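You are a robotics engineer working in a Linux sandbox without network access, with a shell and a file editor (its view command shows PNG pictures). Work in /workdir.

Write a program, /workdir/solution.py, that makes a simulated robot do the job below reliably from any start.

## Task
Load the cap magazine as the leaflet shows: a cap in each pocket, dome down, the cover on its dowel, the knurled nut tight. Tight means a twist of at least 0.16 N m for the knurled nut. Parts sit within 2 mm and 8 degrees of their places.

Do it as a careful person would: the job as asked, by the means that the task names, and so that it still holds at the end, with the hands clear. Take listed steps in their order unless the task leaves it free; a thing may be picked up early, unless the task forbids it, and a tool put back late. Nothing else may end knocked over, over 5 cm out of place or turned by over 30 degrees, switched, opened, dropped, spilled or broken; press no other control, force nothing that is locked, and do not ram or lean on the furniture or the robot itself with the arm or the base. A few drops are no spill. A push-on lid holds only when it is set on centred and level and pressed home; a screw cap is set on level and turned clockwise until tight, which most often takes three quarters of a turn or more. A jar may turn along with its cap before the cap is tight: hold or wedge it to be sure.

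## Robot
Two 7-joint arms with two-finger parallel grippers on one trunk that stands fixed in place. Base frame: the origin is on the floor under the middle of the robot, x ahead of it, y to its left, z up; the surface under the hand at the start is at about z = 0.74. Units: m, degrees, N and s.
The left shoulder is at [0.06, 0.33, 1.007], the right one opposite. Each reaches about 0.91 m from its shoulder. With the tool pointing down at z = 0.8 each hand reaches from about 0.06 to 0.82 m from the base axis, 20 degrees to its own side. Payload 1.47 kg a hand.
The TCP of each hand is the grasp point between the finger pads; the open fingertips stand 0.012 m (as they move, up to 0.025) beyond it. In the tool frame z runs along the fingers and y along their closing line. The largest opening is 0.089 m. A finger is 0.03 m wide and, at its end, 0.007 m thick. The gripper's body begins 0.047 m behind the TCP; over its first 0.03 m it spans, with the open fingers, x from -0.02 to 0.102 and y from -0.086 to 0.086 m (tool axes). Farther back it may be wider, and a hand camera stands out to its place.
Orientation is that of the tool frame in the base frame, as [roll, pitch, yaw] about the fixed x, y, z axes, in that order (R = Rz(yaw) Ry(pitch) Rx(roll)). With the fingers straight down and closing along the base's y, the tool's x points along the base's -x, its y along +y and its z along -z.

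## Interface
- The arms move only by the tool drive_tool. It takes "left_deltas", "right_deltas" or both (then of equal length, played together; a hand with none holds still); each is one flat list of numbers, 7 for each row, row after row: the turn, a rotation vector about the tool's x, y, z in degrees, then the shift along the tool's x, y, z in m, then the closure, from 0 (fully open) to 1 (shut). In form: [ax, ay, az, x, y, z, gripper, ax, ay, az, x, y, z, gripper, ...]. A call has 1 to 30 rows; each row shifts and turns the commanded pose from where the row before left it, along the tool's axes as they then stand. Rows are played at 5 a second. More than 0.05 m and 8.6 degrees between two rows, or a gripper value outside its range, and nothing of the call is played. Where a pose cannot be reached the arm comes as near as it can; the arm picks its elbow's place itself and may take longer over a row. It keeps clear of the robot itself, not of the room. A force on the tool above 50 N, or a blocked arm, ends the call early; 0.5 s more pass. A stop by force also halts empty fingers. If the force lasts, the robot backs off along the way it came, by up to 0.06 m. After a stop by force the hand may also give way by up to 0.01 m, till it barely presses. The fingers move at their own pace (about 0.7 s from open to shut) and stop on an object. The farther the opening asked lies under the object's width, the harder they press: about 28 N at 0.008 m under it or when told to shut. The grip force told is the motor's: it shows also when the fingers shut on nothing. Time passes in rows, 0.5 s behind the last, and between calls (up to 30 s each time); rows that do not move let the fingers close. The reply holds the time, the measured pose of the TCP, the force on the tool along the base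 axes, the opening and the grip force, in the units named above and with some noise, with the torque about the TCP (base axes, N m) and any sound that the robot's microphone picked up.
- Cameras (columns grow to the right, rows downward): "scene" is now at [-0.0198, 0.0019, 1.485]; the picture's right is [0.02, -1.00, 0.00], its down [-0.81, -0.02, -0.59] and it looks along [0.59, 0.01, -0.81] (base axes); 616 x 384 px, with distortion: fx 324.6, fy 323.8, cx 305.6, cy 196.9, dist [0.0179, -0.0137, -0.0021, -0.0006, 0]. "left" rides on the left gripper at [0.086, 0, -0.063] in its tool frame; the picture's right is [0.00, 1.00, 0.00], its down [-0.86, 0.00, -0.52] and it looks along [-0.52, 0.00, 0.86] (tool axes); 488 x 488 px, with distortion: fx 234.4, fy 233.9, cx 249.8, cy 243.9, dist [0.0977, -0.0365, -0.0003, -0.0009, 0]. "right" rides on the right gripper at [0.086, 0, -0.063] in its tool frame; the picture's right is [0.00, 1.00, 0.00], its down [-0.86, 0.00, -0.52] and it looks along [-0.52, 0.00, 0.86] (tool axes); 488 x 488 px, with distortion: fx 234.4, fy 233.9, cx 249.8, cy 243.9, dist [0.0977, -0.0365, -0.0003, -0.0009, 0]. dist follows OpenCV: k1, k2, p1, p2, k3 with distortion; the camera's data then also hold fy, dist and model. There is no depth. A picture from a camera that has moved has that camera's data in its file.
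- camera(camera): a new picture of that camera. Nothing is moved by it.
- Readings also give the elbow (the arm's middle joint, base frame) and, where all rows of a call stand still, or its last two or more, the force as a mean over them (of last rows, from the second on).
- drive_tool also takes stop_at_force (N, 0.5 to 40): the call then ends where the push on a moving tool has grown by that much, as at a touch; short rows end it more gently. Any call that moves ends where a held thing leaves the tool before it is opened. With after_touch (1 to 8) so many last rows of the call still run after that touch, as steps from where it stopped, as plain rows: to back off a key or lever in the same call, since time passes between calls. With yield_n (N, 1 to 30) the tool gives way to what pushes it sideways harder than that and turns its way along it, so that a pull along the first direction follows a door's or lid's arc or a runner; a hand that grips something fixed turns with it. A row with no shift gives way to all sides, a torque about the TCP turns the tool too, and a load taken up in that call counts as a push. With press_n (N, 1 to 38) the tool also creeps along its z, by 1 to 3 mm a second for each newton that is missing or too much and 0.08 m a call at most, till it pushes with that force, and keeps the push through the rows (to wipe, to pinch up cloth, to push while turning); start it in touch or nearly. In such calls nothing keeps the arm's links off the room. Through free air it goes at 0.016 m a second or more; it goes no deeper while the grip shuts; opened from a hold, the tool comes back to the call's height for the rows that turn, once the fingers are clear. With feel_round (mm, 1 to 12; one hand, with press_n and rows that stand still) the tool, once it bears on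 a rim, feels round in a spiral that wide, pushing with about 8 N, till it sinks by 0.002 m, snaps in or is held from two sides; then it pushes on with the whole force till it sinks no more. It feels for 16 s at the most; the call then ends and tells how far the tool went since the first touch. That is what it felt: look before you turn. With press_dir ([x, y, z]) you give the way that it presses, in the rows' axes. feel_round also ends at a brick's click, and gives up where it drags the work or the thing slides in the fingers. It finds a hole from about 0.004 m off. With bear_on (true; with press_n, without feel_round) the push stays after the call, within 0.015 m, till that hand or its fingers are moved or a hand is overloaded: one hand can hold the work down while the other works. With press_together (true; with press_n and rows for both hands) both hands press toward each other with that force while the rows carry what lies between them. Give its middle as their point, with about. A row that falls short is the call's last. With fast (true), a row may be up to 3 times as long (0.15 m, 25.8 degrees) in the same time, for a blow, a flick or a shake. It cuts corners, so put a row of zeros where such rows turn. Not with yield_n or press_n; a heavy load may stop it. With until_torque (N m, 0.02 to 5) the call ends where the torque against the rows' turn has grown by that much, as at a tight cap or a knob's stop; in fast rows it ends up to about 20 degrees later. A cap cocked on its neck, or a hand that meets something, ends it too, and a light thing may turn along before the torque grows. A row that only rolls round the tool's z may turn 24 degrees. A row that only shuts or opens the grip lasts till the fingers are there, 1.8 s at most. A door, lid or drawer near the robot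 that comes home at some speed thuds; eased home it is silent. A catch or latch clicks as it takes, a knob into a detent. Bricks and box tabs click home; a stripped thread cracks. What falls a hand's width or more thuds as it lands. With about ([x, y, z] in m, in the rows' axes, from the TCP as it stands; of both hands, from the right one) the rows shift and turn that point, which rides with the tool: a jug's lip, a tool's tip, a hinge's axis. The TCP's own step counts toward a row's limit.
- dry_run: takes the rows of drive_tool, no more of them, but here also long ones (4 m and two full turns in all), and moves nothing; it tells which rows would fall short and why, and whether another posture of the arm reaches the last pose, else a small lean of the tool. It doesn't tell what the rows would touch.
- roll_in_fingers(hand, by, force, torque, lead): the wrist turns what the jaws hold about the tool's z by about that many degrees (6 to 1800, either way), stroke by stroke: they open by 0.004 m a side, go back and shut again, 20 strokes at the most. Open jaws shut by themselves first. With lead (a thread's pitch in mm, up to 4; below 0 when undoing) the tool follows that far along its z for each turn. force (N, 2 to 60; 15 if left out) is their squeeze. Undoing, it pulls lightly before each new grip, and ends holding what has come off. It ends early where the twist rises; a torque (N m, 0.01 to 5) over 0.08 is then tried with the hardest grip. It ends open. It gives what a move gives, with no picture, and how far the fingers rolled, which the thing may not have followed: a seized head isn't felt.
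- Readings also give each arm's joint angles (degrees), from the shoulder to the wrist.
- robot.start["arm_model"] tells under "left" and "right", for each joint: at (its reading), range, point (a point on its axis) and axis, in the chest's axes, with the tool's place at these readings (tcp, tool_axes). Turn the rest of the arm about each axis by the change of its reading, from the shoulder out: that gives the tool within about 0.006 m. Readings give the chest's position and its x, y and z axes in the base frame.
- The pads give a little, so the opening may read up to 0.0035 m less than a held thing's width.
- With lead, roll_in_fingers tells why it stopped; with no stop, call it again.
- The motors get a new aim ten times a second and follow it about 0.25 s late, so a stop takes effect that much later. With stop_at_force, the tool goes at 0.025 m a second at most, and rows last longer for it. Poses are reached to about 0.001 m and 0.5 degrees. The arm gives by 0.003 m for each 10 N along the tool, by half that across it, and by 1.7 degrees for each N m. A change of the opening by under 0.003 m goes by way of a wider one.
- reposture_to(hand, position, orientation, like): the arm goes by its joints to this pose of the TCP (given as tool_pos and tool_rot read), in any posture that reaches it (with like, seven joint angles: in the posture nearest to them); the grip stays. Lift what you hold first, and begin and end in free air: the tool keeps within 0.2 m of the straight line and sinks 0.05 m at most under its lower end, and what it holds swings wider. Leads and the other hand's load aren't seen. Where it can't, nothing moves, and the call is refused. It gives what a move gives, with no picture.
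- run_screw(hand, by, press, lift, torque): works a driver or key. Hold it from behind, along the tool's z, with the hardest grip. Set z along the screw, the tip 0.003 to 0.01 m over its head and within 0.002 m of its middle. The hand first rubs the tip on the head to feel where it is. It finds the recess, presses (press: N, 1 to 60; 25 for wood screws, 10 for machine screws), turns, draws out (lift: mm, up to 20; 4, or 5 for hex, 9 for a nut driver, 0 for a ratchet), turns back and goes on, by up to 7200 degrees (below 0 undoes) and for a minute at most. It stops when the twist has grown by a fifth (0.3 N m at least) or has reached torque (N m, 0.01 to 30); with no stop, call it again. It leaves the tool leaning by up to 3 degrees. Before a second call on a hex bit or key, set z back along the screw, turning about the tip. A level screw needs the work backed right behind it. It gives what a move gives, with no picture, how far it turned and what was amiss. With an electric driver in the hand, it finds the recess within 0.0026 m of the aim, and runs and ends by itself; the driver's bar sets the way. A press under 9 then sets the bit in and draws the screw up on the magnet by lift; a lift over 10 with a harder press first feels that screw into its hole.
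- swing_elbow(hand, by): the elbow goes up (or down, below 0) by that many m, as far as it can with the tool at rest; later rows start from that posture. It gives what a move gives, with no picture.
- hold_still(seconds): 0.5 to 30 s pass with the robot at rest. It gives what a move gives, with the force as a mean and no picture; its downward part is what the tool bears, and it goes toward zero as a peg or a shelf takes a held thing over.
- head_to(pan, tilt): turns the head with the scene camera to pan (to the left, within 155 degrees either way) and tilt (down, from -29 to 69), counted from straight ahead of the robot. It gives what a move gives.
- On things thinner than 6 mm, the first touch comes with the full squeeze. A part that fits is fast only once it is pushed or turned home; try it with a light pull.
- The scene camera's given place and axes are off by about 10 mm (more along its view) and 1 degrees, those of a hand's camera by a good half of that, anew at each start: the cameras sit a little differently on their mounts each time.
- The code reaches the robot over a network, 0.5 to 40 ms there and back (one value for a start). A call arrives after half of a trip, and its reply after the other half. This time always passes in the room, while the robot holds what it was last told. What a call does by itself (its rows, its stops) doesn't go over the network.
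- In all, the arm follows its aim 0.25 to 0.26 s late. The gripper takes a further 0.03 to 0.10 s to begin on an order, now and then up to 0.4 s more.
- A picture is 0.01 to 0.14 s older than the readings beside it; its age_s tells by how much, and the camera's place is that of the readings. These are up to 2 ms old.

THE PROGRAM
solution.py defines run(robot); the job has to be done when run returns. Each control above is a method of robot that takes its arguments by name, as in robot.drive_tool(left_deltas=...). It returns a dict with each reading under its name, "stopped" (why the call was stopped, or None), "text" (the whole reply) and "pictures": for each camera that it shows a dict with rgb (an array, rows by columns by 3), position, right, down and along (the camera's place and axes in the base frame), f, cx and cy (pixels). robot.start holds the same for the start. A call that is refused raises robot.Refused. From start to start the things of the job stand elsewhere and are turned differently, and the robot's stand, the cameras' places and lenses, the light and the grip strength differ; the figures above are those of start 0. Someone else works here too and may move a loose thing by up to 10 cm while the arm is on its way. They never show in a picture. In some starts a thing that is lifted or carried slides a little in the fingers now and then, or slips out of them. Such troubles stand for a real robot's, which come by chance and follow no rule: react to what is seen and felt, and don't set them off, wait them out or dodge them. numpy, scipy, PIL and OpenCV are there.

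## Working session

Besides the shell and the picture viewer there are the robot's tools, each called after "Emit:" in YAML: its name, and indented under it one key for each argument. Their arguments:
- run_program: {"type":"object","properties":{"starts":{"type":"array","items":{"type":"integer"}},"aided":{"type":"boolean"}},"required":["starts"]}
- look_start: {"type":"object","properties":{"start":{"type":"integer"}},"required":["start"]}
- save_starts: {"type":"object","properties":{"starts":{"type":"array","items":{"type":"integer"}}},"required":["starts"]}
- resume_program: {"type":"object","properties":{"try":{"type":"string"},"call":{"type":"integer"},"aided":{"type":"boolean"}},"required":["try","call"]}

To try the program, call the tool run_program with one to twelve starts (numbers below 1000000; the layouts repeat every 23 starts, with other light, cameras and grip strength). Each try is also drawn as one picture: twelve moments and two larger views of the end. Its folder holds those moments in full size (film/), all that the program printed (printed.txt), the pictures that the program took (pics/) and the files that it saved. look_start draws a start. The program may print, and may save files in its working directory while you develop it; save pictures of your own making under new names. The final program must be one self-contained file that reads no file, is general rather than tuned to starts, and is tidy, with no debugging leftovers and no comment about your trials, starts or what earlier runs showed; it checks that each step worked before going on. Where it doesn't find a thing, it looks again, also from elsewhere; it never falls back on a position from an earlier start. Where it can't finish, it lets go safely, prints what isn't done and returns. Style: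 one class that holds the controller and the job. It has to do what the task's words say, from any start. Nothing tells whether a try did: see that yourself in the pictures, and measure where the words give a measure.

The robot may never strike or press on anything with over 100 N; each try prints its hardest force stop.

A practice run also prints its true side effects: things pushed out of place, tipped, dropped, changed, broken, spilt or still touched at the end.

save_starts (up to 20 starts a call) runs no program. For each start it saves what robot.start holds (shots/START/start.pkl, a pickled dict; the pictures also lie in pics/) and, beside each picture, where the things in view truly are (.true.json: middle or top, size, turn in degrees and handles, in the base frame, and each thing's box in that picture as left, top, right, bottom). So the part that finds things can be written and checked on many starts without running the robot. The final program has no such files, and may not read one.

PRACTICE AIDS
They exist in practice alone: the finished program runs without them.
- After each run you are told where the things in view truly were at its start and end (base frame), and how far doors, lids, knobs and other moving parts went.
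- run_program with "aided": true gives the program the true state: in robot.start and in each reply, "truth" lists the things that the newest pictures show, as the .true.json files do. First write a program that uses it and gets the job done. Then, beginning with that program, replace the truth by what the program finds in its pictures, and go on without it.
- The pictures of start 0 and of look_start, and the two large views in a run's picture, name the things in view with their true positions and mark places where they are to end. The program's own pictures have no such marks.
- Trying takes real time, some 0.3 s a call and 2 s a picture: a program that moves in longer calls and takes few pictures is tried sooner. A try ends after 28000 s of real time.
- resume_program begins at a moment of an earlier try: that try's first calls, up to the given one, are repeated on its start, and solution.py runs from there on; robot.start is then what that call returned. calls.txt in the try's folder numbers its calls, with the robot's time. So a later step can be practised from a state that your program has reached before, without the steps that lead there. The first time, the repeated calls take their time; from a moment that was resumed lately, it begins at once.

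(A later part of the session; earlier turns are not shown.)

```bash
cd /workdir; ls; wc -l src/* core.py solution.py tail.py; cat build.sh; ls tries 2>/dev/null | tail -30
```

```text
build.sh
core.py
pics
runs
shots
solution.py
src
start0
tail.py
tmp
   411 src/1_head.py
   326 src/2_see.py
   302 src/3_parts.py
   178 src/4_plan.py
   274 src/5_job.py
  1491 core.py
  1644 solution.py
   153 tail.py
  4779 total
cd /workdir; cat src/[1-5]*.py > core.py; cat core.py tail.py > solution.py; python3 -c "import solution"
```

```bash
cd /workdir; cat src/1_head.py src/2_see.py
```

```text
"""Loads the cap magazine: the rotor, eight caps, the cover and the knurled nut.

Poses are 4 x 4 matrices in the robot's base frame. A part's frame has its origin in the middle
of its underside and z along its axis; the magazine's frame stands on the bench under the
spindle, with x toward the dowel. The tool's attitude is told by its heading (the side that its
camera is on) and its tilt (the fingers swung out toward that side).
"""
from functools import lru_cache, partial
from itertools import product
from types import SimpleNamespace as Record

import cv2
import numpy as np
from scipy.ndimage import binary_fill_holes, gaussian_filter1d, map_coordinates
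from scipy.optimize import least_squares
from scipy.spatial.transform import Rotation

HANDS = ('left', 'right')
SIDE = {'left': 1, 'right': -1}
DOWN = np.diag([1.0, -1.0, -1.0])
CAMERA_MOUNT = np.array([0.0861, 0.0, -0.0632])
FULL_OPENING = 0.0889
FINGER_HALF = 0.015
FINGER_GAP = 0.0012
GRIP_TILTS = np.radians([-25, -12, 0, 12, 22, 32, 45, 55, 65])
GRIP_OFFSETS = np.array([0, 6, -6, 9, -9, 12, -12, 15, -15]) / 1000
ENDWISE = 0.74
BENCH_GUESS = 0.74
WARM, BLUE, TINTED = range(3)

# The magazine: heights over the bench, and places in its own frame.
PLATE_MIDDLE, PLATE_HALF, PLATE_TOP = np.array([0.0077, 0.0]), np.array([0.0776, 0.085]), 0.0103
DISH_RADIUS, DISH_RIM, DISH_FLOOR = 0.0556, 0.0419, 0.0336
SPINDLE_TOP, DOWEL_TOP, DOWEL_AT = 0.090, 0.076, 0.0635
DISC_RADIUS, DISC_TOP = 0.0505, 0.014
POCKET_AT, POCKET_RADIUS, PIN_AT = 0.0393, 0.0085, 0.022
CAP_RIM, CAP_HEIGHT = 0.007, 0.023
POCKET_ANGLES = np.radians(22.5 + 45 * np.arange(8))
SEAT_HEIGHTS = {'rotor': DISH_FLOOR, 'cover': DISH_FLOOR + 0.030, 'nut': DISH_FLOOR + 0.046}
TRAY_HALF, TRAY_TOP = (0.045, 0.087), 0.014
LEAFLET_HALF, LEAFLET_LEAN = 0.21, np.radians(26)
THREAD_PITCH, NUT_TORQUE = 1.25, 0.3

# The leaflet's steps, each with the places that it fills; the pockets go by number.
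STEPS = (('rotor',), (7, 0, 1, 6), (2, 3, 4, 5), ('cover',), ('nut',))

# rings: (radius, height) of the outline; band and width: the stretch that the fingers grip;
# floor: how low they may reach when the part is put in.
PARTS = {
    'rotor': Record(rings=((0.0505, 0), (0.0505, 0.014), (0.014, 0.030)), middle=0.012, round=False,
                    band=(0.014, 0.030), width=0.028, floor=0.017),
    'cap': Record(rings=((0.0035, 0), (0.0065, 0.0025), (0.008, 0.0065), (0.008, 0.015), (0.008, 0.023)),
                  middle=0.012, round=True, band=(0.0065, 0.023), width=0.016, floor=0.013),
    'cover': Record(rings=((0.055, 0), (0.055, 0.004), (0.017, 0.016)), middle=0.009, round=False,
                    band=(0.004, 0.016), width=0.034, floor=0.0062),
    'nut': Record(rings=((0.008, 0), (0.015, 0.006), (0.015, 0.018)), middle=0.010, round=True,
                  band=(0.006, 0.018), width=0.030, floor=0.005),
}


class MagazineLoader:
    def __init__(self, robot):
        self.robot = robot
        self.now = dict(robot.start)
        self.closure = dict.fromkeys(HANDS, 0.0)
        self.reading_offset = {hand: np.zeros(3) for hand in HANDS}
        self.arm_offset = {hand: np.zeros(3) for hand in HANDS}
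        self.mount_error = {camera: np.zeros(6) for camera in (*HANDS, 'scene')}
        self.bench_colour = {}
        self.parked = set()
        self.magazine = None
        self.tray = None
        self.leaflet = None
        self.loose = {}
        self.numbered = 0
        self.seated = {}
        self.held = None
        self.stock_taken = False
        self.pockets_checked = True
        self.nut_tight = False

    # ------------------------------------------------------------------ geometry

    @staticmethod
    def pose(position=(0, 0, 0), turn=0.0, axes=None):
        pose = np.eye(4)
        cos, sin = np.cos(turn), np.sin(turn)
        pose[:3, :3] = [[cos, -sin, 0], [sin, cos, 0], [0, 0, 1]] if axes is None else axes
        pose[:3, 3] = position
        return pose

    @staticmethod
    def carry(pose, points):
        return np.asarray(points) @ pose[:3, :3].T + pose[:3, 3]

    @staticmethod
    def wrap(angle):
        return (angle + np.pi) % (2 * np.pi) - np.pi

    @staticmethod
    def turn_of(pose):
        return np.arctan2(pose[1, 0], pose[0, 0])

    @staticmethod
    def shifted(pose, shift):
        pose = pose.copy()
        pose[:3, 3] += shift
        return pose

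    def raised(self, pose, rise):
        return self.shifted(pose, [0, 0, rise])

    def swung(self, pose, rotation, height):
        """The pose turned by a rotation vector, about the point that high on its own axis."""
        axes = cv2.Rodrigues(np.array(rotation, float))[0] @ pose[:3, :3]
        return self.pose(pose[:3, 3] + height * (pose[:3, 2] - axes[:, 2]), axes=axes)

    def aligned(self, pose, axis, height):
        """The pose swung the short way till its own axis lies along the given one."""
        about = np.cross(pose[:3, 2], axis)
        sine = np.linalg.norm(about)
        return self.swung(pose, about / (sine + 1e-12) * np.arctan2(sine, pose[:3, 2] @ axis), height)

    @staticmethod
    def lean_of(pose):
        """How far a part's axis is off the vertical, and toward which side."""
        x, y, z = pose[:3, 2]
        return np.arctan2(np.hypot(x, y), z), np.arctan2(y, x) if np.hypot(x, y) > 0.02 else 0.0

    @staticmethod
    def attitude(heading, tilt=0.0, bank=0.0):
        return Rotation.from_euler('ZYX', [heading, -tilt, bank]).as_matrix() @ DOWN

    @staticmethod
    def angles_of(tool):
        return Rotation.from_matrix(tool[:3, :3] @ DOWN).as_euler('ZYX') * [1, -1, 1]

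    @staticmethod
    def ring(radius, height, count, middle=(0, 0)):
        angle = (np.arange(count) + 0.5) * 2 * np.pi / count
        return np.stack([middle[0] + radius * np.cos(angle), middle[1] + radius * np.sin(angle),
                         np.full(count, height)], 1)

    @staticmethod
    def tip_length(opening):
        """How far the fingertips stand beyond the TCP; the fingers swing on 55 mm links."""
        return np.sqrt(0.055 ** 2 - (opening / 2 - 0.009) ** 2) - 0.030

    def gripper_boxes(self, opening):
        """Camera, palm, body, wrist and fingers as boxes (lower and upper corner) in the tool frame."""
        inner, tip = opening / 2, self.tip_length(opening)
        boxes = [((0.068, -0.02, -0.085), (0.102, 0.02, -0.047)),
                 ((-0.02, -0.06, -0.077), (0.02, 0.06, -0.047)),
                 ((-0.056, -0.062, -0.15), (0.042, 0.062, -0.083)),
                 ((-0.06, -0.08, -0.32), (0.06, 0.08, -0.16))]
        for thickness, half, far, near in ((0.0065, FINGER_HALF, 0.0, 0.013), (0.012, FINGER_HALF, 0.013, 0.04),
                                           (0.02, 0.018, 0.04, 0.05), (0.044, 0.02, 0.05, 0.07)):
            boxes.append(((-half, inner, tip - near), (half, inner + thickness, tip - far)))
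            boxes.append(((-half, -inner - thickness, tip - near), (half, -inner, tip - far)))
        return np.array(boxes)

    @lru_cache(maxsize=32)
    def gripper_points(self, opening):
        points = []
        for low, high in self.gripper_boxes(opening):
            step = np.interp(self.tip_length(opening) - high[2], (0, 0.04, 0.11, 0.18), (0.0033, 0.01, 0.012, 0.02))
            counts = np.ceil((high - low) / step).astype(int) + 1
            grid = np.stack(np.meshgrid(*map(np.linspace, low, high, counts)), -1).reshape(-1, 3)
            points.append(grid[((grid == low) | (grid == high)).any(1)])
        return np.vstack(points)

    @staticmethod
    def circles(kind):
        """A part's outline as circles: radius, height and middle."""
        circles = [(radius, height, (0, 0)) for radius, height in PARTS[kind].rings]
        return circles + [(0.011, 0.0045, (DOWEL_AT, 0))] * (kind == 'cover')

    @lru_cache(maxsize=4)
    def part_points(self, kind):
        return np.vstack([self.ring(radius, height, 24, middle) for radius, height, middle in self.circles(kind)])

    def outline(self, thing):
        return self.carry(thing.pose, self.part_points(thing.kind))

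    def middle_of(self, thing):
        return self.carry(thing.pose, [0, 0, PARTS[thing.kind].middle])

    @property
    def bench(self):
        return self.magazine[2, 3]

    @staticmethod
    def kind_for(place):
        return place if place in PARTS else 'cap'

    def seat(self, place):
        if place in SEAT_HEIGHTS:
            return self.raised(self.magazine, SEAT_HEIGHTS[place])
        angle = POCKET_ANGLES[place]
        return self.magazine @ self.pose([POCKET_AT * np.cos(angle), POCKET_AT * np.sin(angle), DISH_FLOOR])

    # ------------------------------------------------------------------ what is in the way

    def obstacles(self, ignore=None, loose=True):
        """Upright blocks with rounded corners: x, y, turn, half length, half width, radius, top."""
        fixed = [(*PLATE_MIDDLE, 0, *PLATE_HALF, 0, PLATE_TOP), (0, 0, 0, 0, 0, DISH_RADIUS, DISH_RIM),
                 (0, 0, 0, 0, 0, 0.005, SPINDLE_TOP), (0.0395, 0, np.pi / 4, 0.017, 0.017, 0.01, DISH_FLOOR),
                 (DOWEL_AT, 0, 0, 0, 0, 0.007, 0.064), (DOWEL_AT, 0, 0, 0, 0, 0.004, DOWEL_TOP)]
        fixed += [(*PLATE_MIDDLE + (PLATE_HALF - 0.01) * corner, 0, 0, 0, 0.006, 0.016)
                  for corner in product((1, -1), repeat=2)]
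        blocks = [(*self.carry(self.magazine, [x, y, 0])[:2], self.turn_of(self.magazine) + turn, *size,
                   self.bench + top) for x, y, turn, *size, top in fixed]
        if self.tray is not None:
            blocks.append((*self.tray[:2, 3], self.turn_of(self.tray), *TRAY_HALF, 0, self.bench + TRAY_TOP))
        for thing in [*self.seated.values(), *(self.loose.values() if loose else ())]:
            if ignore is None or thing.number != ignore.number:
                slope = np.hypot(*thing.pose[:2, 2])
                for radius, height, middle in self.circles(thing.kind):
                    x, y, z = self.carry(thing.pose, [*middle, height])
                    blocks.append((x, y, 0, 0, 0, radius, z + radius * slope))
        return np.array(blocks)

    @staticmethod
    def beside(blocks, points):
        """Seen from above, how far each point is outside each block."""
        x, y, turn, length, width, radius, _ = blocks.T[..., None]
        x, y, cos, sin = points[:, 0] - x, points[:, 1] - y, np.cos(turn), np.sin(turn)
        along, across = np.abs(x * cos + y * sin) - length, np.abs(y * cos - x * sin) - width
        inside = np.minimum(np.maximum(along, across), 0)
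        return np.hypot(np.maximum(along, 0), np.maximum(across, 0)) + inside - radius

    def ground(self, blocks, points):
        """The height of whatever lies under each point."""
        return np.where(self.beside(blocks, points) <= 0, blocks[:, 6:], self.bench).max(0)

    def footing(self, thing):
        """The height of what a part lies on or is sunk in."""
        around = self.middle_of(thing) + self.ring(PARTS[thing.kind].width / 2 + 0.002, 0, 15)
        return np.median(self.ground(self.obstacles(thing), around))

    def clearance(self, blocks, points):
        """The least distance from the points to the blocks and the leaflet, told up to 0.02 m."""
        least = 0.02
        if self.leaflet is not None:
            behind, aside, height = self.carry(np.linalg.inv(self.leaflet), points).T
            before = height * np.sin(LEAFLET_LEAN) - behind * np.cos(LEAFLET_LEAN) - np.minimum(0.08 * height, 0.005)
            least = min(least, np.maximum(before, np.abs(aside) - LEAFLET_HALF - 0.008).min())
        points = points[points[:, 2] < blocks[:, 6].max() + 0.02]
        if len(points):
            middle = points.mean(0, keepdims=True)
            blocks = blocks[self.beside(blocks, middle)[:, 0] < np.hypot(*(points - middle)[:, :2].T).max() + 0.02]
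            least = np.maximum(self.beside(blocks, points), points[:, 2] - blocks[:, 6:]).min(initial=least)
        return least

    def clear_above(self, tool, points, blocks):
        """The pose, raised till the hand passes well over the bench and all that stands on it."""
        points = self.carry(tool, points)
        rise = max(0.0, self.bench + 0.035 - points[:, 2].min())
        while tool[2, 3] + rise < self.bench + 0.23 and self.clearance(blocks, points + [0, 0, rise]) < 0.014:
            rise += 0.006
        return self.raised(tool, rise)

    # ------------------------------------------------------------------ the arms

    def ask(self, control, **arguments):
        reply = getattr(self.robot, control)(**arguments)
        self.now.update(reply)
        return reply

    def tool(self, hand):
        axes = Rotation.from_euler('xyz', self.now[hand + '_tool_rot'], degrees=True).as_matrix()
        return self.pose(self.now[hand + '_tool_pos'] + self.reading_offset[hand] + self.arm_offset[hand], axes=axes)

    def opening(self, hand):
        return self.now[hand + '_gripper_width']

    @staticmethod
    def from_shoulder(hand, point):
        return np.asarray(point) - np.array([0.06, 0.33 * SIDE[hand], 1.007])[:len(point)]

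    def bearing(self, hand, point):
        x, y = self.from_shoulder(hand, point[:2])
        return np.arctan2(y, x)

    def distance(self, hand, point):
        return np.linalg.norm(self.from_shoulder(hand, point[:2]))

    def nearer_hand(self, point):
        return min(HANDS, key=lambda hand: self.distance(hand, point) + 0.05 * (hand in self.parked))

    def posture(self, hand, tool):
        """For a pose, with the elbow up: the spare reach, the wrist's bend and the last joint's turn."""
        along = tool[:3, 2]
        hub = forearm = self.from_shoulder(hand, tool[:3, 3] - 0.247 * along)
        for _ in range(5):
            out = forearm - (forearm @ along) * along
            out /= np.linalg.norm(out) + 1e-9
            wrist = hub - 0.076 * out
            span = np.linalg.norm(wrist)
            slope = np.arcsin(wrist[2] / span) - np.arccos(min(1, (span ** 2 + 0.0347) / (0.7024 * span))) - 0.2225
            forearm = np.array([*np.cos(slope) * wrist[:2] / np.hypot(*wrist[:2]), np.sin(slope)])
        return 0.649 - span, np.arccos(forearm @ along), np.arctan2(out @ tool[:3, 1], out @ tool[:3, 0])

    def within_reach(self, hand, tool, spare=0.02):
        """The pose, drawn toward the shoulder as far as the arm needs."""
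        bearing = self.bearing(hand, tool[:3, 3])
        for _ in range(60):
            if self.posture(hand, tool)[0] >= spare:
                break
            tool = self.shifted(tool, [-0.005 * np.cos(bearing), -0.005 * np.sin(bearing), 0])
        return tool

    def between(self, hand, start, end, step, turn=np.radians(7.5)):
        """Poses along a straight move that turns the way the wrist joint allows."""
        angles = []
        for tool in (start, end):
            bearing = self.bearing(hand, tool[:3, 3] - 0.247 * tool[:3, 2])
            heading, tilt, bank = self.angles_of(tool)
            angles.append(np.array([bearing + self.wrap(heading - bearing), tilt, bank]))
< truncated lines 320-488 >
... radius, height) & (np.hypot(*points[:, :2].T) > DISH_RADIUS)

    def from_above(self, view, middle, half, height, cell):
        """The picture laid on a level plane: colours, where they are valid, and the cells' places."""
        steps = np.arange(-half, half + cell / 2, cell)
        x, y = np.meshgrid(middle[0] + steps, middle[1] + steps, indexing='ij')
        places = np.stack([x, y, np.full_like(x, height)], -1)
        pixels = self.project(view, places.reshape(-1, 3)).reshape(*x.shape, 2).astype(np.float32)
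        valid = self.in_view(view, places.reshape(-1, 3), 0.003).reshape(x.shape)
        return cv2.remap(view.colour, pixels[..., 0], pixels[..., 1], cv2.INTER_LINEAR), valid, places

    def sample(self, view, layer, points):
        return map_coordinates(layer, self.project(view, points).T[::-1], order=1)

    @staticmethod
    def warmth(colour):
        return (colour[..., 0] - colour[..., 2]) / (colour[..., 0] + colour[..., 2] + 0.3)

    # ------------------------------------------------------------------ fitting outlines

    def normals(self, view, points, tangents):
        step = self.project(view, points + 1e-3 * tangents) - self.project(view, points)
        return np.stack([-step[:, 1], step[:, 0]], 1) / (np.linalg.norm(step, axis=1)[:, None] + 1e-12)

    def circle_edge(self, view, pose, radius, height, count, middle=(0, 0), hole=False):
        """Points on a circle of a part's upper face, and in the picture their normals off the face."""
        points = self.ring(radius, height, count, middle)
        tangents = np.cross([0, 0, -1 if hole else 1], points - [*middle, height]) / radius
        return points, self.normals(view, self.carry(pose, points), tangents @ pose[:3, :3].T)

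    def silhouette(self, view, pose, kind, count=48):
        """Points on the outline of a round part, and their outward normals in the picture."""
        points = np.vstack([self.ring(radius, height, 48) for radius, height in PARTS[kind].rings])
        pixels = self.project(view, self.carry(pose, points))
        hull = cv2.convexHull(pixels.astype(np.float32), returnPoints=False)[:, 0]
        following = np.roll(hull, -1)
        sides = pixels[following] - pixels[hull]
        lengths = np.linalg.norm(sides, axis=1) + 1e-9
        marks = (np.arange(count) + 0.5) * lengths.sum() / count
        side = np.searchsorted(np.cumsum(lengths), marks)
        share = (1 - (np.cumsum(lengths)[side] - marks) / lengths[side])[:, None]
        normals = np.stack([sides[side, 1], -sides[side, 0]], 1) / lengths[side, None]
        normals *= np.sign(((pixels[hull[side]] - pixels.mean(0)) * normals).sum(1))[:, None]
        return points[hull[side]] * (1 - share) + points[following[side]] * share, normals

    def magazine_edges(self, view, pose):
        origin = self.carry(np.linalg.inv(pose), self.eye(view)[0])
        edges = []
        for out in np.array([[1, 0, 0], [0, 1, 0], [-1, 0, 0], [0, -1, 0]]):
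            along, half = np.cross([0, 0, 1], out), np.array([*PLATE_HALF, 0])
            points = [*PLATE_MIDDLE, PLATE_TOP] + half * (out + np.linspace(-0.85, 0.85, 30)[:, None] * along)
            free = ((origin - points) @ out < 0.012) & ~self.behind(view, pose, points, 0.06, DISH_RIM)
            free &= np.hypot(points[:, 0] - 0.085, points[:, 1]) > 0.035
            normals = self.normals(view, self.carry(pose, points), pose[:3, :3] @ along)
            edges.append((points[free], normals[free]))
        points, normals = self.circle_edge(view, pose, DISH_RADIUS, DISH_RIM, 48)
        backdrop = points + (points - origin) * (DISH_RIM - PLATE_TOP) / (origin[2] - DISH_RIM)
        free = (np.abs(backdrop[:, :2] - PLATE_MIDDLE) < PLATE_HALF - 0.004).all(1) & (points[:, 0] < 0.038)
        free &= ((origin - points)[:, :2] * points[:, :2]).sum(1) < 0
        return edges + [(points[free], -normals[free])]

    def rotor_edges(self, view, pose):
        edges = [self.circle_edge(view, pose, DISC_RADIUS, DISC_TOP, 48)]
        for angle in POCKET_ANGLES:
            middle = POCKET_AT * np.array([np.cos(angle), np.sin(angle)])
            edges.append(self.circle_edge(view, pose, POCKET_RADIUS, DISC_TOP, 16, middle, True))
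        free = [~self.behind(view, pose, points, 0.016, 0.031) for points, _ in edges]
        return [(points[keep], normals[keep]) for (points, normals), keep in zip(edges, free)]

    def facing(self, view, pose):
        """The cosine between a part's axis and the way to the camera."""
        origin = self.carry(np.linalg.inv(pose), self.eye(view)[0])
        return origin[2] / np.linalg.norm(origin)

    def round_edges(self, kind, view, pose, whole):
        """A cap's or the nut's upper face, or its whole outline; and the bore where that shows."""
        radius, top = PARTS[kind].rings[-1]
        edges = [self.silhouette(view, pose, kind) if whole else self.circle_edge(view, pose, radius, top, 32)]
        if kind == 'cap':
            if self.facing(view, pose) > 0.35 and not whole:
                edges.append(self.circle_edge(view, pose, 0.0061, top, 24, hole=True))
        elif self.facing(view, pose) > 0.35:
            edges.append(self.circle_edge(view, pose, 0.0044, top, 24, hole=True))
        elif self.facing(view, pose) < -0.35:
            edges.append(self.circle_edge(view, pose, 0.0044, 0, 24))
        return edges

    def edges_of(self, kind, view, pose, whole=False):
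        """A thing's visible edges: points in its frame, normals along which its colour ends, and
        the picture's layer that shows this."""
        if kind == 'magazine':
            edges = self.magazine_edges(view, pose)
        elif kind == 'rotor':
            edges = self.rotor_edges(view, pose)
        elif kind == 'cover':
            edges = [self.circle_edge(view, pose, 0.017, 0.016, 48),
                     self.circle_edge(view, pose, 0.0046, 0.016, 16, hole=True),
                     self.circle_edge(view, pose, 0.0095, 0.0045, 24, (DOWEL_AT, 0))]
        else:
            edges = self.round_edges(kind, view, pose, whole)
        points, normals = (np.vstack(column) for column in zip(*edges))
        layers = np.full(len(points), BLUE if kind in ('rotor', 'magazine') else WARM)
        if whole:
            layers[:len(edges[0][0])] = TINTED
        seen = self.in_view(view, self.carry(pose, points), -0.0008 if kind == 'cap' else 0.001)
        if kind != 'magazine':
            seen &= ~self.behind_dish(view, self.carry(pose, points))
        return points[seen], normals[seen], layers[seen]

    @staticmethod
    def find_edges(view, pixels, normals, layers, reach):
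        """How far along each normal its layer falls most steeply, and where it does fall."""
        steps = np.arange(-reach - 2, reach + 2.01, 0.5)
        column, row = pixels.T[..., None] + steps * normals.T[..., None]
        values = map_coordinates(view.layers, [layers[:, None] + 0 * row, row, column], order=1, mode='nearest')
        fall = -2 * gaussian_filter1d(values, 1.5, axis=1, order=1)[:, 3:-3]
        best = np.clip(fall.argmax(1), 1, fall.shape[1] - 2)
        before, peak, after = (fall[np.arange(len(best)), best + k] for k in (-1, 0, 1))
        found = (peak >= before) & (peak >= after) & (peak > 0.03)
        return steps[3:-3][best] + 0.25 * (before - after) / np.minimum(before - 2 * peak + after, -1e-9), found

    def fit(self, kind, views, place, spread, reaches, whole=False):
        """Fits a thing's edges to pictures. place(values) gives its pose; the values are expected
        within spread of zero. Gives the values and the share of the edges that were matched."""
        spread = np.array(spread, float)
        values, matched = np.zeros(len(spread)), 0.0
        for reach in reaches:
            pose, marks, expected = place(values), [], 0
            for view in views:
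                points, normals, layers = self.edges_of(kind, view, pose, whole)
                if len(points):
                    pixels = self.project(view, self.carry(pose, points))
                    offsets, found = self.find_edges(view, pixels, normals, layers, reach)
                    targets = (pixels * normals).sum(1) + offsets
                    marks.append((view, points[found], normals[found], targets[found]))
                    expected += len(points)
            if sum(len(mark[1]) for mark in marks) < 8:
                return values, 0.0

            def misfit(scaled):
                pose = place(scaled * spread)
                return np.concatenate([(self.project(view, self.carry(pose, points)) * normals).sum(1) - targets
                                       for view, points, normals, targets in marks])

            def cost(scaled):
                scale = max(0.4, reach / 4)
                errors = misfit(scaled) / scale
                return np.r_[scale * np.sign(errors) * np.sqrt(np.log1p(errors ** 2)), 0.5 * scaled]

            scaled = least_squares(cost, values / spread, max_nfev=20).x
            values, matched = scaled * spread, (np.abs(misfit(scaled)) < 1).sum() / expected
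        return values, matched

    # ------------------------------------------------------------------ finding the magazine

    @staticmethod
    def outside(x, y, half):
        """How far points are outside a rectangle, counted square to its sides."""
        return np.maximum(np.abs(x) - half[0], np.abs(y) - half[1])

    def best_match(self, layer, places, pattern, reach, turns):
        """The score and the pose at which a pattern fits a level picture best. pattern(x, y) gives
        the area that should be high and those that should be low, all within reach."""
        cell = places[1, 0, 0] - places[0, 0, 0]
        count = round(reach / cell)
        x, y = np.mgrid[-count:count + 1, -count:count + 1] * cell
        inner, matches = np.s_[count:-count, count:-count], []
        for turn in np.radians(turns):
            high, *lows = pattern(x * np.cos(turn) + y * np.sin(turn), y * np.cos(turn) - x * np.sin(turn))
            kernel = high / high.sum() - np.mean([low / low.sum() for low in lows], 0)
            score = cv2.filter2D(layer.astype(np.float32), -1, kernel.astype(np.float32))[inner]
            matches.append((score.max(), self.pose(places[inner].reshape(-1, 3)[score.argmax()], turn)))
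        return max(matches, key=lambda match: match[0])

    def spot_magazine(self, view, near, within):
        """The magazine's rough pose: a blue plate round a grey dish."""
        def pattern(x, y):
            grey = np.hypot(x - dish[0], y - dish[1]) < 0.06
            gap = self.outside(x - PLATE_MIDDLE[0], y, PLATE_HALF)
            return (gap < 0) & ~grey, grey, (gap > 0) & (gap < 0.02)

        colour, valid, places = self.from_above(view, near, within + 0.12, BENCH_GUESS + PLATE_TOP, 0.002)
        blue = np.clip(-self.warmth(colour), 0, 0.15) * valid * (self.warmth(colour) > -0.38) * (colour.min(2) < 1.8)
        origin = self.eye(view)[0]
        dish = (near[:2] - origin[:2]) * (DISH_RIM - PLATE_TOP) / (origin[2] - BENCH_GUESS - DISH_RIM)
        score, pose = self.best_match(blue, places, pattern, 0.12, range(-44, 45, 2))
        return self.raised(pose, -PLATE_TOP) if score > 0.03 else None

    def find_magazine(self):
        for pan, tilt in ((0, 52), (20, 48), (-20, 48), (0, 62)):
            self.ask('head_to', pan=pan, tilt=tilt)
            self.magazine = self.spot_magazine(self.look('scene'), np.array([0.55, 0.0]), 0.35)
            if self.magazine is not None:
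                return
        raise RuntimeError('the magazine was not found')

    def calibrate(self, hand):
        """Views the magazine from all sides: that gives the camera's true mount, the offset between
        the tool's reading and the camera's, and the magazine's pose as this arm has it."""
        def place(values):
            self.mount_error[hand] = values[4:]
            return rough @ self.pose(values[:3], values[3])

        for distance, within in ((0.26, 0.08), (0.33, 0.16), (0.29, 0.12)):
            views = [self.look_at(hand, self.magazine[:3, 3], distance)]
            rough = self.spot_magazine(views[0], self.magazine[:3, 3], within)
            if rough is None:
                continue
            for roll, tilt, short in ((-60, 0, 0.05), (-135, 0, 0.05), (-60, 25, 0.025), (0, -12, 0.085),
                                      (60, 25, 0.025), (135, 0, 0.05), (60, 0, 0.05)):
                toward = self.pose(rough[:3, 3], self.bearing(hand, rough[:3, 3]) + np.radians(roll))
                views.append(self.look_at(hand, self.carry(toward, [-short, 0, 0]), distance - 0.025, roll, tilt))
            values, matched = self.fit('magazine', views, place, [0.01, 0.01, 0.005, 0.05] + [0.005] * 3 + [0.01] * 3,
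                                       (14, 9, 5, 3, 2))
            if matched > 0.6:
                frames = np.vstack([np.c_[np.eye(3), view.tool[:3, :3]] for view in views])
                gaps = np.concatenate([view.position - view.tool[:3, 3] for view in views])
                self.reading_offset[hand] = np.linalg.lstsq(frames, gaps, rcond=None)[0][:3]
                return place(values)
            self.mount_error[hand] = np.zeros(6)
        raise RuntimeError('the magazine could not be measured with the %s camera' % hand)

    def spot_pale(self, views, middle, half, height, pattern, reach, turns):
        """The pose of a pale thing whose edges lie that high over the bench, or None."""
        total, count = 0, 0
        for view in views:
            colour, valid, places = self.from_above(view, middle, half + reach, self.bench + height, 0.002)
            total, count = total + valid * np.log(np.clip(colour.min(2), 0.8, 2)), count + valid
        score, pose = self.best_match(total / np.maximum(count, 1), places, pattern, reach, turns)
        return self.raised(pose, -height) if score > 0.25 else None

    def spot_furniture(self, views):
        """Finds the pale things that stay put: the tray and the foot of the leaflet."""
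        def tray(x, y):
            gap = self.outside(x, y, TRAY_HALF)
            return np.abs(gap + 0.004) < 0.004, np.abs(gap - 0.004) < 0.004

        def foot(x, y):
            inside = self.outside(x - 0.007, y, (0.004, LEAFLET_HALF)) < 0
            return inside, (self.outside(x - 0.003, y, (0.008, LEAFLET_HALF + 0.008)) < 0) & ~inside

        spindle = self.magazine[:2, 3]
        self.tray = self.spot_pale(views, spindle, 0.4, TRAY_TOP, tray, 0.11, range(-90, 90, 2))
        self.leaflet = self.spot_pale(views, spindle + [0.25, 0], 0.2, 0.008, foot, 0.22, np.arange(-25, 25, 0.5))

    def survey(self, hand, spots=((0.03, 0.0), (-0.02, 0.27), (-0.24, 0.25)), distance=0.34):
        """Pictures of the hand's half of the bench, from above."""
        return [self.look_at(hand, self.carry(self.magazine, [ahead, aside * SIDE[hand], 0]), distance)
                for ahead, aside in spots]
```

```bash
cd /workdir; sed -n 315,411p src/1_head.py; sed -n 1,85p src/2_see.py
```

```text
        angles = []
        for tool in (start, end):
            bearing = self.bearing(hand, tool[:3, 3] - 0.247 * tool[:3, 2])
            heading, tilt, bank = self.angles_of(tool)
            angles.append(np.array([bearing + self.wrap(heading - bearing), tilt, bank]))
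        shift, change = end[:3, 3] - start[:3, 3], angles[1] - angles[0]
        if abs(self.wrap(change[0])) < 0.3:
            change[0] = self.wrap(change[0])
        count = int(max(np.linalg.norm(shift) / step, np.linalg.norm(change) / turn)) + 1
        return [self.pose(start[:3, 3] + shift * share, axes=self.attitude(*(angles[0] + change * share)))
                for share in np.arange(1, count + 1) / count]

    def move(self, hand, *targets, step=0.036, rest=0, **options):
        """Drives through the targets; tells why the arm stopped, or None."""
        self.parked.discard(hand)
        last, rows = self.tool(hand), []
        for target in targets:
            for tool in self.between(hand, last, target, step):
                change = np.linalg.inv(last) @ tool
                turn = Rotation.from_matrix(change[:3, :3]).as_rotvec(degrees=True)
                rows.append([*turn, *change[:3, 3], self.closure[hand]])
                last = tool
        rows += [[0.0] * 6 + [self.closure[hand]]] * rest
        for first in range(0, len(rows), 30):
            deltas = [float(value) for row in rows[first:first + 30] for value in row]
            stopped = self.ask('drive_tool', **{hand + '_deltas': deltas}, **options)['stopped']
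            if stopped:
                return stopped
        return None

    def rise(self, hand, height, step, **options):
        return self.move(hand, self.raised(self.tool(hand), height), step=step, **options)

    def miss(self, hand, target):
        """The tool's distance from a pose, a degree counted as 2 mm."""
        change = np.linalg.inv(self.tool(hand)) @ target
        return max(np.linalg.norm(change[:3, 3]), Rotation.from_matrix(change[:3, :3]).magnitude() * 0.115)

    def settle(self, hand, target, within=0.0005):
        for _ in range(5):
            if self.miss(hand, target) < within:
                break
            self.move(hand, target, step=0.01)
        return self.miss(hand, target) < 0.002

    def set_fingers(self, hand, opening):
        closure = float(np.clip(1 - opening / FULL_OPENING, 0, 1))
        if closure != self.closure[hand]:
            self.closure[hand] = closure
            self.ask('drive_tool', **{hand + '_deltas': [0.0] * 6 + [closure]})

    def park(self, hand):
        """Stands the arm aside, elbow up and last joint in the middle of its range."""
        if hand in self.parked:
            return
        position = [0.38, 0.47 * SIDE[hand], 1.03]
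        rest = self.pose(position, axes=self.attitude(self.bearing(hand, position)))
        if self.magazine is not None:
            self.go_over(hand, rest)
        try:
            self.ask('reposture_to', hand=hand, position=position, like=[-20.0, -20.0, 0.0, 120.0, 0.0, 70.0, 0.0],
                     orientation=Rotation.from_matrix(rest[:3, :3]).as_euler('xyz', degrees=True).tolist())
        except self.robot.Refused:
            self.move(hand, rest)
        self.parked.add(hand)

    def go_over(self, hand, target):
        """Goes up, across and down to the target, no higher than what stands between asks for."""
        start, points = self.tool(hand), self.gripper_points(round(max(self.opening(hand), 0.016), 3))
        if self.held:
            points = np.vstack([points, self.carry(self.held.in_tool, self.part_points(self.held.thing.kind))])
        blocks = self.obstacles(self.held and self.held.thing)
        corners, way = [target], [start]
        if self.miss(hand, target) > 0.1:
            for index, end in enumerate((start, target)):
                heading, tilt, _ = self.angles_of(end)
                if tilt > np.radians(34):
                    eased = self.pose(end[:3, 3], axes=self.attitude(heading, np.radians(25)))
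                    corners.insert(-1 if index else 0, self.within_reach(hand, eased))
        for corner in corners:
            way += self.between(hand, way[-1], corner, 0.025, np.radians(7))
        way = [self.clear_above(self.within_reach(hand, tool, 0.005), points, blocks) for tool in way]
        steps = np.arange(len(way))
        heights = np.array([tool[2, 3] for tool in way])
        heights = (heights - 0.024 * np.abs(steps[:, None] - steps)).max(1)
        way = [self.within_reach(hand, self.raised(tool, height - tool[2, 3]), 0.004)
               for tool, height in zip(way, heights)]
        return self.move(hand, *way, target, rest=1)

    def travel(self, hand, target):
        """Parks the other arm and brings this one to the target; tells whether it got there."""
        self.park(HANDS[1 - HANDS.index(hand)])
        stopped = self.go_over(hand, target)
        if not stopped and self.miss(hand, target) > 0.004:
            stopped = self.move(hand, target, rest=1)
        return not stopped and self.miss(hand, target) < 0.006

    # ------------------------------------------------------------------ the cameras

    def look(self, camera):
        picture = self.ask('camera', camera=camera)['pictures'][camera]
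        view = Record(camera=camera, **picture)
        left, _, right = np.linalg.svd(np.array([view.right, view.down, view.along]).T)
        view.axes, view.boxes = left @ right, None
        rgb = view.rgb.astype(np.float32)
        if camera in HANDS:
            view.position = view.position + self.arm_offset[camera]
            view.tool, view.boxes = self.tool(camera), self.gripper_boxes(self.opening(camera))
        if camera not in self.bench_colour:
            grid = np.mgrid[0.3:0.8:0.01, -0.4:0.4:0.01, BENCH_GUESS:1:1].reshape(3, -1).T
            column, row = np.round(self.project(view, grid[self.in_view(view, grid)])).astype(int).T
            self.bench_colour[camera] = np.median(rgb[row, column], 0)
        view.colour = rgb / self.bench_colour[camera]
        warm = view.colour[..., 0] - view.colour[..., 2]
        tinted = 2 * np.clip(self.warmth(view.colour), 0, 0.3) + 0.25 * np.clip(warm, 0, 1.2)
        view.layers = np.stack([warm, -warm, tinted])
        return view

    def look_at(self, hand, point, distance, roll=0, tilt=30):
        """A picture by a hand's camera, aimed at a point from that far; the angles are in degrees."""
        axes = self.attitude(self.bearing(hand, point) + np.radians(roll), np.radians(tilt))
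        camera = np.asarray(point) - distance * axes @ [-0.52, 0, 0.854]
        tool = self.within_reach(hand, self.pose(camera - axes @ CAMERA_MOUNT, axes=axes))
        self.set_fingers(hand, FULL_OPENING)
        self.travel(hand, self.clear_above(tool, self.gripper_points(FULL_OPENING), self.obstacles()))
        return self.look(hand)

    def eye(self, view):
        error = self.mount_error[view.camera]
        return view.position + view.axes @ error[:3], view.axes @ cv2.Rodrigues(error[3:])[0]

    def project(self, view, points):
        origin, axes = self.eye(view)
        seen = (np.atleast_2d(points) - origin) @ axes
        x, y = np.clip(seen[:, :2] / np.maximum(seen[:, 2:], 1e-6), -1.3, 1.3).T
        k1, k2, p1, p2, k3 = view.dist
        square = x * x + y * y
        gain = 1 + square * (k1 + square * (k2 + square * k3))
        return np.stack([view.f * (x * gain + 2 * p1 * x * y + p2 * (square + 2 * x * x)) + view.cx,
                         view.fy * (y * gain + p1 * (square + 2 * y * y) + 2 * p2 * x * y) + view.cy], 1)

    def on_level(self, view, pixel, height):
        """Where the ray through a pixel comes to a height, or to each of several."""
        origin, axes = self.eye(view)
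        lens = np.array([[view.f, 0, view.cx], [0, view.fy, view.cy], [0, 0, 1]])
        flat = cv2.undistortPoints(np.array(pixel, float).reshape(1, 1, 2), lens, np.array(view.dist, float))
        ray = axes @ [*flat[0, 0], 1]
        return origin + np.multiply.outer((height - origin[2]) / min(ray[2], -1e-3), ray)

    def in_view(self, view, points, margin=0.001):
        """Which points lie in the picture and are not behind the camera's own hand."""
        points = np.atleast_2d(points)
        pixels = self.project(view, points)
        seen = ((pixels > 4) & (pixels < np.array(view.rgb.shape[1::-1]) - 5)).all(1)
        if view.boxes is not None:
            to_tool = np.linalg.inv(view.tool)
            origin = self.carry(to_tool, self.eye(view)[0])
            rays = self.carry(to_tool, points) - origin + 1e-9
            for low, high in view.boxes[1:]:
                first, second = (low - margin - origin) / rays, (high + margin - origin) / rays
                enter, leave = np.minimum(first, second).max(1), np.maximum(first, second).min(1)
                seen &= (enter > np.minimum(leave, 1)) | (leave < 0)
        return seen

    def behind(self, view, pose, points, radius, height):
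        """Which points of a frame are hidden by a boss of that size on its axis."""
        origin = self.carry(np.linalg.inv(pose), self.eye(view)[0])
        rise = (height - points[:, 2:]) / (origin[2] - points[:, 2:])
        ways = points + (origin - points) * rise * np.linspace(0, 1, 5)[:, None, None]
        return (np.hypot(ways[..., 0], ways[..., 1]) < radius).any(0) & (points[:, 2] < height)

    def behind_dish(self, view, points, radius=DISH_RADIUS, height=DISH_RIM):
        points = self.carry(np.linalg.inv(self.magazine), points)
        return self.behind(view, self.magazine, points, radius, height) & (np.hypot(*points[:, :2].T) > DISH_RADIUS)

    def from_above(self, view, middle, half, height, cell):
        """The picture laid on a level plane: colours, where they are valid, and the cells' places."""
        steps = np.arange(-half, half + cell / 2, cell)
        x, y = np.meshgrid(middle[0] + steps, middle[1] + steps, indexing='ij')
        places = np.stack([x, y, np.full_like(x, height)], -1)
        pixels = self.project(view, places.reshape(-1, 3)).reshape(*x.shape, 2).astype(np.float32)
        valid = self.in_view(view, places.reshape(-1, 3), 0.003).reshape(x.shape)
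```

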